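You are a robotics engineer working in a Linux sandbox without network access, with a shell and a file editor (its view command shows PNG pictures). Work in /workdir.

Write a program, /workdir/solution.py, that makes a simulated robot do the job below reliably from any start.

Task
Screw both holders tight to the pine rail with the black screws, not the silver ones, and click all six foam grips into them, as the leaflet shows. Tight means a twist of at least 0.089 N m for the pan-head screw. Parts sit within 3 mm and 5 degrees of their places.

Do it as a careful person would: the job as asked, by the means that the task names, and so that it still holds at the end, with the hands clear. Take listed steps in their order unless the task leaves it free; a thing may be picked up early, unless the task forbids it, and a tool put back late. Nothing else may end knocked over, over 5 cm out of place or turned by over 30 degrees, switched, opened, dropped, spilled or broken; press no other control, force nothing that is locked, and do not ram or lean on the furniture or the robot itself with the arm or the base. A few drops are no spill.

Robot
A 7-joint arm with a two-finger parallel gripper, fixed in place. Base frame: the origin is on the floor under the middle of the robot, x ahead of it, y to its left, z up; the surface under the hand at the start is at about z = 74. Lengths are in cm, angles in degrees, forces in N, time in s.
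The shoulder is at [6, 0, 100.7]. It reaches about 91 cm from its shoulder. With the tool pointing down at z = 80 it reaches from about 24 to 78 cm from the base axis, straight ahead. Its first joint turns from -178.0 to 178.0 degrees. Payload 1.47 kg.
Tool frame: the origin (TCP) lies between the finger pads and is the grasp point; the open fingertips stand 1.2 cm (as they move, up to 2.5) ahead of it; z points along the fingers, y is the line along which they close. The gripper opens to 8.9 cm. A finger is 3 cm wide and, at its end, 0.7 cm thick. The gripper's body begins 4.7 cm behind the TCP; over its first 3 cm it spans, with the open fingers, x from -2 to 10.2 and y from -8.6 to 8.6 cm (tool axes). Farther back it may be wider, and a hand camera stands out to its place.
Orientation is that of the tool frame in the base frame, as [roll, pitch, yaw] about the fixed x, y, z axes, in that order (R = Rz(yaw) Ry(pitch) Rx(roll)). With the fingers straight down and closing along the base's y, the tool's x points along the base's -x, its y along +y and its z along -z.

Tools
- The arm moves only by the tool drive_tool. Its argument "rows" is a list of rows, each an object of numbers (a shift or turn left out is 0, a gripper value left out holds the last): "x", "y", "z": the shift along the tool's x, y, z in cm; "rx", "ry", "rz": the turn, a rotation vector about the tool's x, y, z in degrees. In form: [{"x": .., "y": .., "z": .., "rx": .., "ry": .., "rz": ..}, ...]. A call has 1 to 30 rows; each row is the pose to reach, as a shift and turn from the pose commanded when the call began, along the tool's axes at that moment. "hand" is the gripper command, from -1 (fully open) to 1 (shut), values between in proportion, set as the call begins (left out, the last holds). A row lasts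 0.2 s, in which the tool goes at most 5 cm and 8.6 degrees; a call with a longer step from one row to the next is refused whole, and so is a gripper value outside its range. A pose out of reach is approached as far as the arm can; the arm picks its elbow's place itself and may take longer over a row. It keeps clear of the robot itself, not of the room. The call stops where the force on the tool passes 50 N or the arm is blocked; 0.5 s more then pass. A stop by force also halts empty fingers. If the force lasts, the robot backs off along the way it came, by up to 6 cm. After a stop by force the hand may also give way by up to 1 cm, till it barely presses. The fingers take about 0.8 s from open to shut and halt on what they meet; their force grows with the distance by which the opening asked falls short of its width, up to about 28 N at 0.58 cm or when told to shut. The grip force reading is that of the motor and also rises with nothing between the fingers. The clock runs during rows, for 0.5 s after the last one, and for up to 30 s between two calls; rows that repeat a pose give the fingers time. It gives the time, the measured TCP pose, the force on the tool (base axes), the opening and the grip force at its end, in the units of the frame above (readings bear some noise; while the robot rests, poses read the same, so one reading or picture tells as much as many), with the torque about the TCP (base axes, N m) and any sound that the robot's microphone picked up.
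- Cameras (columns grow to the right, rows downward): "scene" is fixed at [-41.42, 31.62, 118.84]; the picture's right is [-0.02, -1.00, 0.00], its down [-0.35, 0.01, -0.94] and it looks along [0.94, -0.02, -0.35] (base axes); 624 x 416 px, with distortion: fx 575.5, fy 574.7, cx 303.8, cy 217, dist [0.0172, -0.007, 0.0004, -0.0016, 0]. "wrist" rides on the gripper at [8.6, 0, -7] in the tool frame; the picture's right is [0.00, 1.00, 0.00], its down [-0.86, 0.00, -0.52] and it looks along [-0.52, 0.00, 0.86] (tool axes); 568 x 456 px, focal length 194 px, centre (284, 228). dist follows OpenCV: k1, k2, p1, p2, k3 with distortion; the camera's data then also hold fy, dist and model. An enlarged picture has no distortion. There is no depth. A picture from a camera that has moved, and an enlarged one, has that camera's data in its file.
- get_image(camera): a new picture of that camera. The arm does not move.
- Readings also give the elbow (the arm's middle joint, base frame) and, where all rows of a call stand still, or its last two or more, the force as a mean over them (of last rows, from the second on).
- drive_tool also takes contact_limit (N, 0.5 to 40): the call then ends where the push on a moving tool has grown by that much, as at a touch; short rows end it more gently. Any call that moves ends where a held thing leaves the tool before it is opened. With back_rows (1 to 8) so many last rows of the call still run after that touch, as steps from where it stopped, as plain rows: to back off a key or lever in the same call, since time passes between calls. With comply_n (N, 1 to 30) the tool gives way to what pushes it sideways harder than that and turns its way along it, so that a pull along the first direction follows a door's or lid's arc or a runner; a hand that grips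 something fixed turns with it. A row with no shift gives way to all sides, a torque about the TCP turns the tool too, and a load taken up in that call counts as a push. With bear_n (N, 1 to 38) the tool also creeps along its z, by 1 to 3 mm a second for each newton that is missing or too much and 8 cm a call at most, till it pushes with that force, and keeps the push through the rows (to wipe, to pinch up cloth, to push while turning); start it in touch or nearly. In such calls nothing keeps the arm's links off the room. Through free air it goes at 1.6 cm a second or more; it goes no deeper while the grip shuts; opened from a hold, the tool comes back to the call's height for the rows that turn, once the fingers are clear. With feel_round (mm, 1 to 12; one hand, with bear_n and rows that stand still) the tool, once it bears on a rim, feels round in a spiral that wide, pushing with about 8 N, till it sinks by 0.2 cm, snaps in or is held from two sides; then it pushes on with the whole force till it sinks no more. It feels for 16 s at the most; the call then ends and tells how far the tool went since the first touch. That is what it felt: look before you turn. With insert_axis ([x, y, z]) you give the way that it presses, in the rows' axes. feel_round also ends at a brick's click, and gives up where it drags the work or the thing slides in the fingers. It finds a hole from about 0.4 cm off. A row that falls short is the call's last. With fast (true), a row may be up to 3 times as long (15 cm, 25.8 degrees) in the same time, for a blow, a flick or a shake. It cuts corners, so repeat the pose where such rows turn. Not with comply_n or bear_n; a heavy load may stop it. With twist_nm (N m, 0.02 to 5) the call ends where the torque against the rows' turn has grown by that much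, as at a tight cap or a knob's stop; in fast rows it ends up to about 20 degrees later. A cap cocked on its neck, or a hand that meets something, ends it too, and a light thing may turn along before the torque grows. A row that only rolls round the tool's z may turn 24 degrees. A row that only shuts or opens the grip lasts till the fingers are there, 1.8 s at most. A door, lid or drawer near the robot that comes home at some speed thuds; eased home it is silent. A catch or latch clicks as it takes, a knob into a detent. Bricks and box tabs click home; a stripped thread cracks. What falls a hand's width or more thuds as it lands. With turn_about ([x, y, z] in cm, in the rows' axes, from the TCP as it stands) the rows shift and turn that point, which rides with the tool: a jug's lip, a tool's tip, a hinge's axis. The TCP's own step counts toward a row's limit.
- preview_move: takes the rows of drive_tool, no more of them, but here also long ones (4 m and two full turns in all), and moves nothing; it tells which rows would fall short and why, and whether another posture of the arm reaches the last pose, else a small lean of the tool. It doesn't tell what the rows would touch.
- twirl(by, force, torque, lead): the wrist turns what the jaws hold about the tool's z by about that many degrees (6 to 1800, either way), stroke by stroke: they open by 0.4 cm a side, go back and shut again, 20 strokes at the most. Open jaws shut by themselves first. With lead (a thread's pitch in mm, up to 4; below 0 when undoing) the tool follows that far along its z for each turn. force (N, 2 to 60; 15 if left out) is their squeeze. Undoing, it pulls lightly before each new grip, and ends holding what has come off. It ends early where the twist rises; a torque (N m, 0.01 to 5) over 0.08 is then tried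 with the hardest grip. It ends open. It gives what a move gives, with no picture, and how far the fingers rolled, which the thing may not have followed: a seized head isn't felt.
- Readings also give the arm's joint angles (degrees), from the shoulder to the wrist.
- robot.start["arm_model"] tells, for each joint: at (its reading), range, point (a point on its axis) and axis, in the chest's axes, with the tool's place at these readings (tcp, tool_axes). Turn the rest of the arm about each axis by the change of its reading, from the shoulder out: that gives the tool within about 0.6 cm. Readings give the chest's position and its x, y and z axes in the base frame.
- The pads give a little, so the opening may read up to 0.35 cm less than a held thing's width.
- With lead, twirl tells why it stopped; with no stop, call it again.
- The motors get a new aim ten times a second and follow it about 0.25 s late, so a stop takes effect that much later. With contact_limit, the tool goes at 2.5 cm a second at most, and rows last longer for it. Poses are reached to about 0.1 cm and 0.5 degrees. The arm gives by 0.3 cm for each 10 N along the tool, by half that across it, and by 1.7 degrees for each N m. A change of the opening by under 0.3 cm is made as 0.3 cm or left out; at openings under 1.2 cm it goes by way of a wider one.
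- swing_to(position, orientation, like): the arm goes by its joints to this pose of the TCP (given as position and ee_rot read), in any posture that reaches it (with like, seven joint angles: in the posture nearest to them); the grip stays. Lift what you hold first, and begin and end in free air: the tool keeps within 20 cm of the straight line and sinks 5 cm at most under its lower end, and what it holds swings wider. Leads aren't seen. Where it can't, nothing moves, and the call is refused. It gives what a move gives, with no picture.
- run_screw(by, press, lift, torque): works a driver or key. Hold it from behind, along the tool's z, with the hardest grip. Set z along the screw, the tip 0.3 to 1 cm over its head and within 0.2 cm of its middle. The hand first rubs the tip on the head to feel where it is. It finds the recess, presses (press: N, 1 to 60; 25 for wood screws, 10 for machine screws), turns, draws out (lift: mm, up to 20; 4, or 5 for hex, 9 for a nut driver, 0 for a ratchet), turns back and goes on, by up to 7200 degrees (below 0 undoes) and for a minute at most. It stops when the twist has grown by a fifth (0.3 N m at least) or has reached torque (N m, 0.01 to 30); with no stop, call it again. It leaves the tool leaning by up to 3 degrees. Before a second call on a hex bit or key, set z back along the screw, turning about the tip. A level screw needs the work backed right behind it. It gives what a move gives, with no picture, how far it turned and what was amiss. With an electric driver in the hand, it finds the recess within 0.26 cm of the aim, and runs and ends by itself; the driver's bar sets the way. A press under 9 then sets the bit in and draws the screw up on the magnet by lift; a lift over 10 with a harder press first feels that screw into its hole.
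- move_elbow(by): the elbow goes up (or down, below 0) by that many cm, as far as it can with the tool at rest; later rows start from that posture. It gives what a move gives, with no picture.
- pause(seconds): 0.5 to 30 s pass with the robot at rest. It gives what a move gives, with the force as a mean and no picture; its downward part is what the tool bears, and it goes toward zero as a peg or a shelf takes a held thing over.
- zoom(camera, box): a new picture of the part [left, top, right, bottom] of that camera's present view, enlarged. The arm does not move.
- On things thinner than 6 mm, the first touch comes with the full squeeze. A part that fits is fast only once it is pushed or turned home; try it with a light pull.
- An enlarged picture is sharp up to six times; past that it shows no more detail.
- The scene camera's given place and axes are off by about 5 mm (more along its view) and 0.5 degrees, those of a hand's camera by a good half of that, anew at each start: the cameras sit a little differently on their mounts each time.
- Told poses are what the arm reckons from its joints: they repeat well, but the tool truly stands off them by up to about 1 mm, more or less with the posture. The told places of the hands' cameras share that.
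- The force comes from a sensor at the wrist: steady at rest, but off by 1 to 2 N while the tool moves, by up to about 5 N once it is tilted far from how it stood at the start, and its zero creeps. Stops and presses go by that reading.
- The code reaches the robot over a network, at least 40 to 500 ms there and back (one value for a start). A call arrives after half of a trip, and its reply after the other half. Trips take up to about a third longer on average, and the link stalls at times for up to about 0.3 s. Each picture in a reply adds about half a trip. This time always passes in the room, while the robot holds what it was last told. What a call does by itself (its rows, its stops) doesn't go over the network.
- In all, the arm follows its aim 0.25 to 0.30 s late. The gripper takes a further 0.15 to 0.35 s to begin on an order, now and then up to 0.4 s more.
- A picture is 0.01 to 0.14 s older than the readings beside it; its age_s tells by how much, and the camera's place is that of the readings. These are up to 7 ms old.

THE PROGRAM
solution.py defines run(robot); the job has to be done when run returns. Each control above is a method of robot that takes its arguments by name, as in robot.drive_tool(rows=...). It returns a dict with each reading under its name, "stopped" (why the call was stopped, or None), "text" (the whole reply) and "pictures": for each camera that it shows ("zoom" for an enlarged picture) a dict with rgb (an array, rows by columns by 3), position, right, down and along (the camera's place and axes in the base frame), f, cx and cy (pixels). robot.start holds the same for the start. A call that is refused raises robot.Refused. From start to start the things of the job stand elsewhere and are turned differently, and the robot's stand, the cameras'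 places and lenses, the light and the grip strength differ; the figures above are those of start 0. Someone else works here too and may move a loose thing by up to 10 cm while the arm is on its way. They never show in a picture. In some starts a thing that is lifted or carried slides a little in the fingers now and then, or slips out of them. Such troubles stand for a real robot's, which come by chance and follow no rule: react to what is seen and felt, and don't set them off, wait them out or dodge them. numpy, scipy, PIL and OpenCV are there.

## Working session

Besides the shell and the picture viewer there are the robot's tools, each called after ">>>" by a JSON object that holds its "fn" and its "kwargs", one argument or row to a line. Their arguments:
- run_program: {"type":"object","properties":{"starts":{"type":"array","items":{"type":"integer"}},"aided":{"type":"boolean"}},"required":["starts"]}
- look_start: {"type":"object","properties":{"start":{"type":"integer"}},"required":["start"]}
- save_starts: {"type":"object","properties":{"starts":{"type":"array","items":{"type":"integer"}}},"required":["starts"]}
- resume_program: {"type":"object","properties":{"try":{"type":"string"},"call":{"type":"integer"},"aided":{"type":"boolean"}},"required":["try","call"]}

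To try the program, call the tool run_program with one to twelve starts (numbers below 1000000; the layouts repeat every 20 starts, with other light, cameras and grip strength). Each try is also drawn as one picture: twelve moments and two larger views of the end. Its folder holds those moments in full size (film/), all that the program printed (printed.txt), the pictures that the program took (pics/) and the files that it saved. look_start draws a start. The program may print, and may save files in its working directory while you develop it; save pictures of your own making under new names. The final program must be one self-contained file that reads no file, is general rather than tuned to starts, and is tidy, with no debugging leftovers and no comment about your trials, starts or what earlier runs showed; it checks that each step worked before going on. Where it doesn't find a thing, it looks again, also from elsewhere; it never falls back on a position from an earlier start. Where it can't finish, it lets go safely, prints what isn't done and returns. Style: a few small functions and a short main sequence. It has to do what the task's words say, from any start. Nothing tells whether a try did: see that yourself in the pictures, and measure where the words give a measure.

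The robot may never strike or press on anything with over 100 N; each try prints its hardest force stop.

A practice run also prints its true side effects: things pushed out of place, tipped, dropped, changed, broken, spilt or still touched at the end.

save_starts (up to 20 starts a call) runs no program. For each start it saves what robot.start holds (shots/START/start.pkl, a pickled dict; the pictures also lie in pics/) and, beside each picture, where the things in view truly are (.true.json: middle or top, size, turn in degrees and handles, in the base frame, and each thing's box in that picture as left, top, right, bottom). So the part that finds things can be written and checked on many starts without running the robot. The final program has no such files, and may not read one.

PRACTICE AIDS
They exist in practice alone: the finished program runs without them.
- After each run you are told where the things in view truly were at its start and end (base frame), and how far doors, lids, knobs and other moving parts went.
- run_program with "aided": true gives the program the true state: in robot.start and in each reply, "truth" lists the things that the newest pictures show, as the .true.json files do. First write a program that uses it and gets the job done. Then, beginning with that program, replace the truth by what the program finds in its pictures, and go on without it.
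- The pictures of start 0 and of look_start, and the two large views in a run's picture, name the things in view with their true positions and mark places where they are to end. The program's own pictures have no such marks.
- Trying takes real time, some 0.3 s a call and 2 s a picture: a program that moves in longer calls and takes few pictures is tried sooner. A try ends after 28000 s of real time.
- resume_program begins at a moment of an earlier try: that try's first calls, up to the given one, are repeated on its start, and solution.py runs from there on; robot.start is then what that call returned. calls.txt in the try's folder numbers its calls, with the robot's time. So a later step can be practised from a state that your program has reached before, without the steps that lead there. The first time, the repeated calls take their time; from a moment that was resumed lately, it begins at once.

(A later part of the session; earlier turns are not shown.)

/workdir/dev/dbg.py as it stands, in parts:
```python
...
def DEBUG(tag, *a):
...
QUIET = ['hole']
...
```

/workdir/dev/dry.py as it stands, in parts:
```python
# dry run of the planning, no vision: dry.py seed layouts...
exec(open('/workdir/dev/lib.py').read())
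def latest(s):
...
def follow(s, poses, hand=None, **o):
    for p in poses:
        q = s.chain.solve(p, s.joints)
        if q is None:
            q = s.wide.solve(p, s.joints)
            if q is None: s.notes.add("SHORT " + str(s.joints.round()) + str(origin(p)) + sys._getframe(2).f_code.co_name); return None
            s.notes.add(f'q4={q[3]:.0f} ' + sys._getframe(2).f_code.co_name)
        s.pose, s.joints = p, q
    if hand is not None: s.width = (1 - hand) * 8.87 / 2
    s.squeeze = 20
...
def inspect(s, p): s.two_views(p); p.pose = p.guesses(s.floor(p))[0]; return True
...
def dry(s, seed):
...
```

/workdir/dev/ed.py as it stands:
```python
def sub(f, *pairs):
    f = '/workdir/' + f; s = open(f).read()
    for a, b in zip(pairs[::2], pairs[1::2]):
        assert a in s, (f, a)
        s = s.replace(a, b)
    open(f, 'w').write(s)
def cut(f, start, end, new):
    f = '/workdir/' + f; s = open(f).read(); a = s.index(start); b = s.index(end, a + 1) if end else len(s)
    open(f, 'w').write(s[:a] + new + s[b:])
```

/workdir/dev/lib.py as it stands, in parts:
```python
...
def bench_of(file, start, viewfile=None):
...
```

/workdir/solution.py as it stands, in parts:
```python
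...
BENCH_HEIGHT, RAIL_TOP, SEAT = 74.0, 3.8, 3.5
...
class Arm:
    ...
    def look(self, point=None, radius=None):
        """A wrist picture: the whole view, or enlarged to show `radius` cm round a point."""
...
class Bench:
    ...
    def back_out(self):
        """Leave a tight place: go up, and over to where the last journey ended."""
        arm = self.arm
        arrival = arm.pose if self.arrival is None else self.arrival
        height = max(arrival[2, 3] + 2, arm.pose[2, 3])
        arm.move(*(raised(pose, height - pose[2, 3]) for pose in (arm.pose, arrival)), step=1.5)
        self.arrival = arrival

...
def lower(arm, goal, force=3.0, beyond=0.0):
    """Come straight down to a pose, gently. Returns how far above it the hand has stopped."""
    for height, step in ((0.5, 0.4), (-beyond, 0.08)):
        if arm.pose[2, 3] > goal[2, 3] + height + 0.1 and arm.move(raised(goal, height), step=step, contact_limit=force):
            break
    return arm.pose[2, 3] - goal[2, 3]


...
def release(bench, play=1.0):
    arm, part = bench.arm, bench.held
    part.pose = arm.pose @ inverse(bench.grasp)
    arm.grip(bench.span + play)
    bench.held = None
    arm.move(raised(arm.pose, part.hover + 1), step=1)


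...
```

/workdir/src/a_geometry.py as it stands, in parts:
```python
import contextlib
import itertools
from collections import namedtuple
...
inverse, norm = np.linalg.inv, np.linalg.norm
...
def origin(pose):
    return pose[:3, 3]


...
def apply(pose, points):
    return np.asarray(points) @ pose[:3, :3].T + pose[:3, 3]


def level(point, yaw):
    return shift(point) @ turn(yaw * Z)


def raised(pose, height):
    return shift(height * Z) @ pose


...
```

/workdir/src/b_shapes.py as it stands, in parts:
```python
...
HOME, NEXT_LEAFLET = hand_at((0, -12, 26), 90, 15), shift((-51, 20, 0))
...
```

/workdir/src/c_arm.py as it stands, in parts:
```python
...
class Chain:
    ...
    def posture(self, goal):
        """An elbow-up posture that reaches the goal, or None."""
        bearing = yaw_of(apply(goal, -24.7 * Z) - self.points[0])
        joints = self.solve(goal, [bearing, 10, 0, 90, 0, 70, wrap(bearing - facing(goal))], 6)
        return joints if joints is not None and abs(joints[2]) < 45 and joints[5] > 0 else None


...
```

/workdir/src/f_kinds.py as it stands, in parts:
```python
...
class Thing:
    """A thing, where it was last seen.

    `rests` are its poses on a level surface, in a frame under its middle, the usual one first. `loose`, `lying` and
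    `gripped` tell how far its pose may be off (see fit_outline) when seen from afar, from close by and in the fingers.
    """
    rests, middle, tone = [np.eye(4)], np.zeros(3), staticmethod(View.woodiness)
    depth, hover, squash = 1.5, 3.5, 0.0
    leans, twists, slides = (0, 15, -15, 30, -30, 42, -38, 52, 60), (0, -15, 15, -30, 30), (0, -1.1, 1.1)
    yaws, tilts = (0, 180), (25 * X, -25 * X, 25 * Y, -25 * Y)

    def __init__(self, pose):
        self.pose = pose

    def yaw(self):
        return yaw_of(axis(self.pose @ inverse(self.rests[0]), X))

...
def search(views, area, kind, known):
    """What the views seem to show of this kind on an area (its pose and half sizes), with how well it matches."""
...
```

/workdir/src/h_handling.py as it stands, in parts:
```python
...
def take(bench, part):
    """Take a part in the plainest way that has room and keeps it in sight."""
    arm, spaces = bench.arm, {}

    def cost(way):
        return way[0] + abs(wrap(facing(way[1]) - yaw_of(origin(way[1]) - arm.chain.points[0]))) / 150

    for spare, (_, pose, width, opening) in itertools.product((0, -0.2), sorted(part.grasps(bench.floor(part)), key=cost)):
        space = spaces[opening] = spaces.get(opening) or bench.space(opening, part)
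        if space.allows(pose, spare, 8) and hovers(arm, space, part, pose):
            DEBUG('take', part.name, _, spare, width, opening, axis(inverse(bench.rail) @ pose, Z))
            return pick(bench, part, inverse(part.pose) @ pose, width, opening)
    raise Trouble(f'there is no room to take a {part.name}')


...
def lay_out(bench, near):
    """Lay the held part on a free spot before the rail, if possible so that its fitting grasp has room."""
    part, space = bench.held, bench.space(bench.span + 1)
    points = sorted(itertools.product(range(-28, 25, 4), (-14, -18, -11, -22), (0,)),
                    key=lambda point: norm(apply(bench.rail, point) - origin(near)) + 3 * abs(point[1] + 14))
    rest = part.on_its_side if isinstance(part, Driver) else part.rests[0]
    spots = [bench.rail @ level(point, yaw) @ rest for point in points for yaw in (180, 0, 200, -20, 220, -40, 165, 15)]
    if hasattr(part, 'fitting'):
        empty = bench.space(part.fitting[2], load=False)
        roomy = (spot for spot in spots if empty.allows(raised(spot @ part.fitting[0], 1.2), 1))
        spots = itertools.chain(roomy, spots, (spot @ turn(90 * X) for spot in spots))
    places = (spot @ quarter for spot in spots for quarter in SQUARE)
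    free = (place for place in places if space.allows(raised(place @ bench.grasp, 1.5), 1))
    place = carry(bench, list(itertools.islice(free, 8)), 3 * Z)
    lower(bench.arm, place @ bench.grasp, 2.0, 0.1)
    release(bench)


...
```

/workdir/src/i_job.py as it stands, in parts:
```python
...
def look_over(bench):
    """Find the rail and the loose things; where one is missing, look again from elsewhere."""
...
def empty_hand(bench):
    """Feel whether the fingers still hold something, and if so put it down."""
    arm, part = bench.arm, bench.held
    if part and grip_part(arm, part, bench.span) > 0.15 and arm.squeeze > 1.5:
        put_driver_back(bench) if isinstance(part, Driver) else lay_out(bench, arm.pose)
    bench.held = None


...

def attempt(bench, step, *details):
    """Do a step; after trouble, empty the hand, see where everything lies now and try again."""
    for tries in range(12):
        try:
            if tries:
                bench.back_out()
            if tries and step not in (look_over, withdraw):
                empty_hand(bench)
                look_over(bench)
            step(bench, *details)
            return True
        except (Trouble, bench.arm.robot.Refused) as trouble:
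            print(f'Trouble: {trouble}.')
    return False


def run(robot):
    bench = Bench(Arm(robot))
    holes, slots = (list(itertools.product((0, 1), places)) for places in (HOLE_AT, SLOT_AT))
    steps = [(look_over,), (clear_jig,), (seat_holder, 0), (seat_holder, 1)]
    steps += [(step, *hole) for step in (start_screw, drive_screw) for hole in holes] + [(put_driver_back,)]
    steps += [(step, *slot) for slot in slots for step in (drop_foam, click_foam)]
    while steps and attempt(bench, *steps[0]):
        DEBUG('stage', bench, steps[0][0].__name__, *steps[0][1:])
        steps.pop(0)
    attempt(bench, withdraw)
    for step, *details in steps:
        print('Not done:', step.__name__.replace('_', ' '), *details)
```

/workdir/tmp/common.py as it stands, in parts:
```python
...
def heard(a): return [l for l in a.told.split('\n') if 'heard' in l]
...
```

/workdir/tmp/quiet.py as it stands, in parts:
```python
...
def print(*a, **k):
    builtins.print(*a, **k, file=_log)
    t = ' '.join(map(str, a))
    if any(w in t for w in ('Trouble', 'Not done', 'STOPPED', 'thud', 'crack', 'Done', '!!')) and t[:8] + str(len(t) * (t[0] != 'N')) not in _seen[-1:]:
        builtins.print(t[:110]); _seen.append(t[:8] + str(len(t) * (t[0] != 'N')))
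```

```bash
cd /workdir && cat > tmp/e.py <<'E'
import sys; sys.path.insert(0,'/workdir/dev')
from ed import *
sub('src/f_kinds.py', "(0, -15, 15, -30, 30), (0, -1.1, 1.1)", "(0, -15, 15, -30, 30, -42, 42), (0, -1.1, 1.1)")
sub('src/h_handling.py', "itertools.product((0, -0.2), sorted", "itertools.product((0, -0.2, -0.5), sorted",
"""    rest = part.on_its_side""", """    points = [point for point in points if norm(apply(bench.rail, point) - origin(part.pose)) > 2.5]
    rest = part.on_its_side""")
E
python tmp/e.py; export OMP_NUM_THREADS=1 OPENBLAS_NUM_THREADS=1; (python dev/dry.py 0,2,4 > tmp/d0.txt 2>&1) & (python dev/dry.py 1,3,5 > tmp/d1.txt 2>&1); wait; cat tmp/d0.txt tmp/d1.txt | cut -c1-200
```

```text
0 0 FAIL drive_screw [0, -9.3] the arm fell short ['bring_driver', 'sight_driver', 'carry', 'travel'] False
0 0 3 ['SHORT [ -45.   -1.   51.  120.  -10.   14. -172.][ 64.84   8.2  108.28]travel']
0 11 FAIL drop_foam [0, -5.2] the hand finds no free way ['take_for_fitting', 'inspect', 'two_views', 'travel', 'plan'] (array([-22., -10.,   1.]), array([40., 33., 75.]))
0 11 4 ['SHORT [-151.  -73.   97.   48.   73.   51. -171.][ 89.47  -3.14 102.17]travel', 'SHORT [-154.  -75.   97.   45.   73.   50. -174.][ 90.37  -5.07 100.98]put_driver_back', 'SHORT [-155.  -75.  
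2 0 FAIL drive_screw [0, -9.3] the arm fell short ['bring_driver', 'sight_driver', 'carry', 'travel'] False
2 0 3 ['SHORT [ -41.   -1.   46.  120.  -10.   14. -171.][ 64.84   8.2  108.28]travel']
2 8 FAIL start_screw [0, 9.3] there is no room to take a screw ['take_for_fitting', 'take'] (array([31.,  4.,  0.]), array([ 62., -38.,  74.]))
2 11 FAIL drop_foam [0, -5.2] the hand finds no free way ['take_for_fitting', 'inspect', 'two_views', 'travel', 'plan'] (array([-22., -10.,   1.]), array([40., 33., 75.]))
2 11 4 ['SHORT [-151.  -73.   97.   48.   73.   51. -171.][ 89.47  -3.14 102.17]travel', 'SHORT [-154.  -75.   97.   45.   73.   50. -174.][ 90.37  -5.07 100.98]put_driver_back', 'SHORT [-155.  -75.  
4 0 FAIL drive_screw [0, -9.3] the arm fell short ['bring_driver', 'sight_driver', 'carry', 'travel'] False
4 0 3 ['SHORT [ -32.   -1.   38.  120.  -12.   14. -168.][ 64.84   8.2  108.28]travel']
1 0 FAIL drive_screw [0, -9.3] the arm fell short ['bring_driver', 'sight_driver', 'carry', 'travel'] False
1 0 3 ['SHORT [ -41.   -1.   46.  120.  -10.   14. -171.][ 64.84   8.2  108.28]travel']
1 11 FAIL drop_foam [0, -5.2] the hand finds no free way ['take_for_fitting', 'inspect', 'two_views', 'travel', 'plan'] (array([-22., -10.,   1.]), array([40., 33., 75.]))
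1 11 4 ['SHORT [-151.  -73.   97.   48.   73.   51. -171.][ 89.47  -3.14 102.17]travel', 'SHORT [-154.  -75.   97.   45.   73.   50. -174.][ 90.37  -5.07 100.98]put_driver_back', 'SHORT [-155.  -75.  
3 0 FAIL drive_screw [0, -9.3] the arm fell short ['bring_driver', 'sight_driver', 'carry', 'travel'] False
3 0 3 ['SHORT [ -44.   -1.   49.  120.  -10.   14. -171.][ 64.84   8.2  108.28]travel']
3 9 FAIL start_screw [1, -9.3] there is no room to take a screw ['take_for_fitting', 'take'] (array([17., 15.,  0.]), array([69., 41., 74.]))
3 11 FAIL drop_foam [0, -5.2] the hand finds no free way ['take_for_fitting', 'inspect', 'two_views', 'travel', 'plan'] (array([-22., -10.,   1.]), array([40., 33., 75.]))
3 11 4 ['SHORT [-151.  -73.   97.   48.   73.   51. -171.][ 89.47  -3.14 102.17]travel', 'SHORT [-154.  -75.   97.   45.   73.   50. -174.][ 90.37  -5.07 100.98]put_driver_back', 'SHORT [-155.  -75.  
5 0 FAIL drive_screw [0, -9.3] the arm fell short ['bring_driver', 'sight_driver', 'carry', 'travel'] False
5 0 4 ['SHORT [ -41.   -1.   46.  120.  -10.   14. -171.][ 64.84   8.2  108.28]travel']
5 6 FAIL drop_foam [0, 5.2] the arm fell short ['take_for_fitting', 'inspect', 'two_views', 'travel'] (array([ -8., -14.,   1.]), array([37., 24., 75.]))
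5 6 7 ['SHORT [ 141.   66.  -99.  146. -101.  -26.  175.][37.1  28.23 85.88]travel']
```

```bash
cd /workdir && sed -i 's/^        q = s.chain.solve(p, s.joints)$/        q = s.chain.posture(p)\n        if q is None or abs(q[6] - s.joints[6]) > 150: q = s.chain.solve(p, s.joints)/' dev/dry.py; export OMP_NUM_THREADS=1 OPENBLAS_NUM_THREADS=1; python dev/dry.py 0 0 11 | cut -c1-200; cat > tmp/o4.py <<'E'
__name__='x'
exec(open('/workdir/dev/dry.py').read())
import re
run='/workdir/runs/072_start30'
n=re.search(r'STAGE seat_holder 1 call (\d+)',open(run+'/log.txt').read())[1]
kind=globals()[sys.argv[1]]
for v in ((-8,-7,-5.5,-3,3,5.5,7,8) if kind is Screw else (-10,-8.5,-6.5,-3.3,3.3,6.5,8.5)):
    row=[]
    for u in (-20.8,-11,-2.2,11,20.8):
        s=''
        for yaw in range(0,360,60):
            b=bench_of(f'{run}/stage{n}.pkl',30); a=b.arm; a.notes=set(); a.wide=a.chain; a.pose=b.rail@HOME; a.joints=a.chain.posture(a.pose)
            b.loose=[b.loose[0]]
            p=kind(b.rail@level((u,v,0),yaw)@kind.rests[0]); b.loose.append(p)
            try: b.inspect(p); take(b,p); s+='+'
            except Trouble as e: s+='l' if 'look' in str(e) else 't' if 'take' in str(e) else 'w'
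        row.append(s)
    print(v,*row)
E
python tmp/o4.py Screw > tmp/d0.txt & python tmp/o4.py Foam > tmp/d1.txt; wait; cat tmp/d0.txt tmp/d1.txt
```

```text
-8 w+w+++ ++++++ ++++++ ++++++ ++++++
-7 ++t+w+ ++++++ ++++++ ++++++ +t++++
-5.5 ++++++ ++++++ ++++++ ++++++ ++++++
-3 ++++++ ++++++ ++++++ ++++++ ++++++
3 ++++++ ++++++ ++++++ ++++++ ++++++
5.5 ++++++ ++++++ ++++++ ++++++ ++++++
7 ++++t+ ++++++ ++++++ ++++++ +++++t
8 ++++++ ++++++ ++++++ ++++++ ++++++
-10 ++++++ ++++++ ++++++ ++++++ ++++++
-8.5 ++++++ ++++++ ++++++ ++++++ ++++++
-6.5 ++++++ ++++++ ++++++ ++++++ ++++++
-3.3 ++++++ ++++++ ++++++ ++++++ ++++++
3.3 ++++++ ++++++ ++++++ ++++++ ++++++
6.5 ++++++ ++++++ ++++++ ++++++ ++++++
8.5 ++++++ ++++++ ++++++ ++++++ ++++++
```

```bash
cd /workdir && grep -c "heard.*pop" runs/0[567]*/log.txt | grep -v ":0"; grep -h "heard" runs/0[567]*/log.txt | sed 's/^ *[0-9]* //' | sort | uniq -c; grep -h "foam err" runs/072*/log.txt | cut -c11- | awk '{printf "%s; ", $0}' | cut -c1-1500; grep -h "entry" runs/072*/log.txt | awk -F'[][]' '{print $2}' | awk '$3>0.3 || $1>0.07 || $1<-0.07' | head -20
```

```text
runs/053_start7/log.txt:1
runs/072_start27/log.txt:1
    148 heard: click
      2 heard: pop
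    206 heard: snap
      7 heard: thud
 [ 0.05 -0.02  0.12] tilt 0;  [-0.05 -0.03  0.12] tilt 0;  [-0.05  0.01  0.12] tilt 0;  [-0.    0.03  0.12] tilt 0;  [ 0.   -0.01  0.12] tilt 0;  [0.11 0.03 0.03] tilt 1;  [0.11 0.03 0.13] tilt 0;  [0.11 0.03 0.13] tilt 0;  [0.01 0.09 0.13] tilt 0;  [-0.02  0.1   0.13] tilt 0;  [0.05 0.13 0.13] tilt 0;  [0.17 0.11 0.13] tilt 0;  [0.03 0.09 0.13] tilt 0;  [0.09 0.01 0.07] tilt 0;  [0.08 0.01 0.07] tilt 0;  [0.05 0.02 0.07] tilt 0;  [0.04 0.02 0.07] tilt 0;  [0.02 0.03 0.07] tilt 0;  [-0.01 -0.06  0.07] tilt 0;  [-0.03 -0.01  0.09] tilt 0;  [-0.08 -0.01  0.09] tilt 0;  [-0.1  -0.01  0.09] tilt 0;  [-0.03 -0.01  0.09] tilt 0;  [-0.06 -0.    0.09] tilt 0;  [-0.01  0.02  0.09] tilt 0;  [0.05 0.01 0.12] tilt 0;  [-0.03  0.04  0.12] tilt 0;  [0.01 0.03 0.12] tilt 0;  [0.03 0.07 0.12] tilt 0;  [ 0.07 -0.    0.12] tilt 0;  [ 0.11 -0.03  0.12] tilt 0;  [ 0.07 -0.03  0.1 ] tilt 0;  [ 0.02 -0.02  0.1 ] tilt 0;  [ 0.05 -0.01  0.1 ] tilt 0;  [ 0.04 -0.08  0.1 ] tilt 0;  [-0.12 -0.06  0.1 ] tilt 0;  [0.07 0.01 0.1 ] tilt 0;  [-0.   -0.1   0.07] tilt 0;  [-0.03 -0.11  0.07] tilt 0;  [ 0.03 -0.03  0.07] tilt 0;  [-0.07 -0.05  0.07] tilt 0;  [-0.05  0.01  0.07] tilt 0;  [-0.03 -0.08  0.07] tilt 0;  [0.02 0.05 0.1 ] tilt 0;  [0.09 0.04 0.1 ] tilt 0;  [0.08 0.06 0.1 ] tilt 0;  [ 0.1  -0.03  0.1 ] tilt 0;  [ 0.07 -0.04  0.1 ] tilt 0;  [0.01 0.03 0.1 ] tilt 0;  [ 0.03 -0.02  0.07] tilt 0;  [-0.08  0.03  0.07] tilt 0;  [-0.02  0.    0.07] tilt 0;  [-0.    0.05  0.07] tilt 0;  [-0.08  0.02  0.07] ti
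 0.05 -0.01  0.64
 0.01 -0.05  0.37
-0.1   0.04  0.08
0.   0.03 0.51
```

```bash
cd /workdir && cat > tmp/o2.py <<'E'
import glob,re,collections
C=collections.Counter(); N=collections.Counter(); S=collections.defaultdict(list)
for f in sorted(glob.glob('runs/0*/log.txt')):
    L=open(f).read().split('\n'); last=None
    if not any('STAGE look_over' in l for l in L): continue
    for i,l in enumerate(L):
        m=re.match(r'  fit \d+ (screwd|screw|holder|foam)',l)
        if m and i+1<len(L) and 'lowered' in L[i+1]: last=m[1]; N[last]+=1
        if l.startswith('Trouble') and ('left the tool' in l or 'not in the fingers' in l): C[last]+=1; S[f[5:-8]].append(last)
        if 'shifted in' in l: C[last+' shift']+=1; S[f[5:-8]].append(last+'~')
print(N,C); print(dict(S))
E
python tmp/o2.py
```

```text
Counter({'foam': 472, 'screw': 400, 'holder': 114, 'screwd': 49}) Counter({'screw': 26, 'foam': 20, 'screwd shift': 4, 'holder shift': 3, 'holder': 2, 'screw shift': 2})
{'046_start11': ['holder', 'screw', 'screw'], '046_start12': ['screw'], '046_start13': ['screw', 'screw'], '046_start14': ['screw', 'screw'], '046_start8': ['screw'], '047_start10': ['foam', 'foam', 'foam', 'foam', 'foam'], '047_start11': ['holder', 'screw', 'foam', 'foam', 'foam'], '047_start12': ['screw', 'screw~', 'screw~', 'screw', 'screw'], '047_start8': ['screw', 'foam', 'foam'], '051_start12': ['screw', 'screwd~'], '051_start13': ['screwd~'], '051_start14': ['foam'], '053_start13': ['screw'], '053_start5': ['foam'], '053_start6': ['foam', 'foam', 'foam'], '054_start15': ['screw'], '054_start16': ['screw'], '055_start11': ['screw'], '055_start16': ['screw', 'screw', 'foam', 'foam'], '062_start28': ['screw'], '062_start29': ['screw'], '062_start32': ['holder~', 'screw', 'screwd~', 'screwd~', 'foam'], '062_start35':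 ['holder~', 'foam'], '072_start27': ['screw'], '072_start33': ['holder~'], '072_start39': ['screw', 'screw', 'foam']}
```

```bash
cd /workdir && cat > tmp/e.py <<'E'
import sys; sys.path.insert(0,'/workdir/dev')
from ed import *
sub('src/a_geometry.py', "import contextlib\n", '''"""Screw two holders to the pine rail and click six foam grips into them.

The hand camera finds the rail, is calibrated on the rail's holes and looks over the bench. The holders go into their
recesses; the black screws are stood in their holes and driven with the electric screwdriver till its clutch clicks;
the foam grips are set into their pockets and pressed till they snap. A step that fails is tried again after a new look.
"""
import contextlib
''')
cut('src/i_job.py', 'def attempt(', 'def run(', '''def let_go(bench):
    """Set the held part down gently on whatever is under it."""
    lower(bench.arm, raised(bench.arm.pose, BENCH_HEIGHT - bench.arm.pose[2, 3]))
    release(bench)


def attempt(bench, step, *details):
    """Do a step; after trouble, empty the hand, see where everything lies now and try again."""
    for tries in range(12):
        try:
            if tries:
                bench.back_out()
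            if tries and step not in (look_over, withdraw):
                empty_hand(bench)
                look_over(bench)
            step(bench, *details)
            return True
        except (Trouble, bench.arm.robot.Refused) as trouble:
            print(f'Trouble: {trouble}.')
    return False


''')
sub('src/i_job.py', """    attempt(bench, withdraw)
""", """    if not attempt(bench, withdraw) and bench.held:
        let_go(bench)
""")
E
python tmp/e.py; cat > dev/final.sh <<'E'
#!/bin/bash
cd /workdir && cat src/*.py | grep -v "^ *DEBUG(" > solution.py && cd tmp && python -c "
import sys; sys.path.insert(0,'/workdir'); import solution" && cd .. && wc solution.py && awk 'length>125' solution.py | wc -l; python -m pyflakes solution.py 2>&1 | head
E
chmod +x dev/final.sh; dev/final.sh; tail -c 200 solution.py; awk 'length>120' solution.py | wc -l; cat > tmp/t.py <<'E'
import re
QUIET += ['pressing', 'ease', 'scores', 'lowered', 'home', 'fit']
def run(robot):
    a = None
    r = robot.drive_tool(rows=[{}]*10, hand=-0.3); print(r['text'][-60:])
    r = robot.pause(seconds=2)
    r = robot.get_image(camera='scene')
    for t in r['truth']:
        if t['name'].startswith(('electric','way')): print(t['name'][:30], t['centre'], t.get('tilt'), t.get('yaw'))
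E
cat src/*.py dev/dbg.py tmp/t.py > solution.py; grep -E "screwd H" runs/072_start3[07]/log.txt | cut -c1-50
```

```text
 1364  8655 67233 solution.py
10
python3.13: No module named pyflakes
:
        steps.pop(0)
    if not attempt(bench, withdraw) and bench.held:
        let_go(bench)
    for step, *details in steps:
        print('Not done:', step.__name__.replace('_', ' '), *details)
25
runs/072_start30/log.txt:  fit 334 screwd H 0.89 [
runs/072_start30/log.txt:  fit 358 screwd H 0.94 [
runs/072_start30/log.txt:  fit 390 screwd H 0.86 [
runs/072_start30/log.txt:  fit 422 screwd H 0.87 [
runs/072_start30/log.txt:  fit 447 screwd H 0.95 [
runs/072_start37/log.txt:  fit 410 screwd H 0.89 [
runs/072_start37/log.txt:  fit 433 screwd H 0.9 [-
runs/072_start37/log.txt:  fit 456 screwd H 0.83 [
runs/072_start37/log.txt:  fit 479 screwd H 0.95 [
runs/072_start37/log.txt:  fit 503 screwd H 0.97 [
```

```bash
cd /workdir && dev/final.sh >/dev/null; cp solution.py dev/final_v1.py
```

```text
(no output)
```

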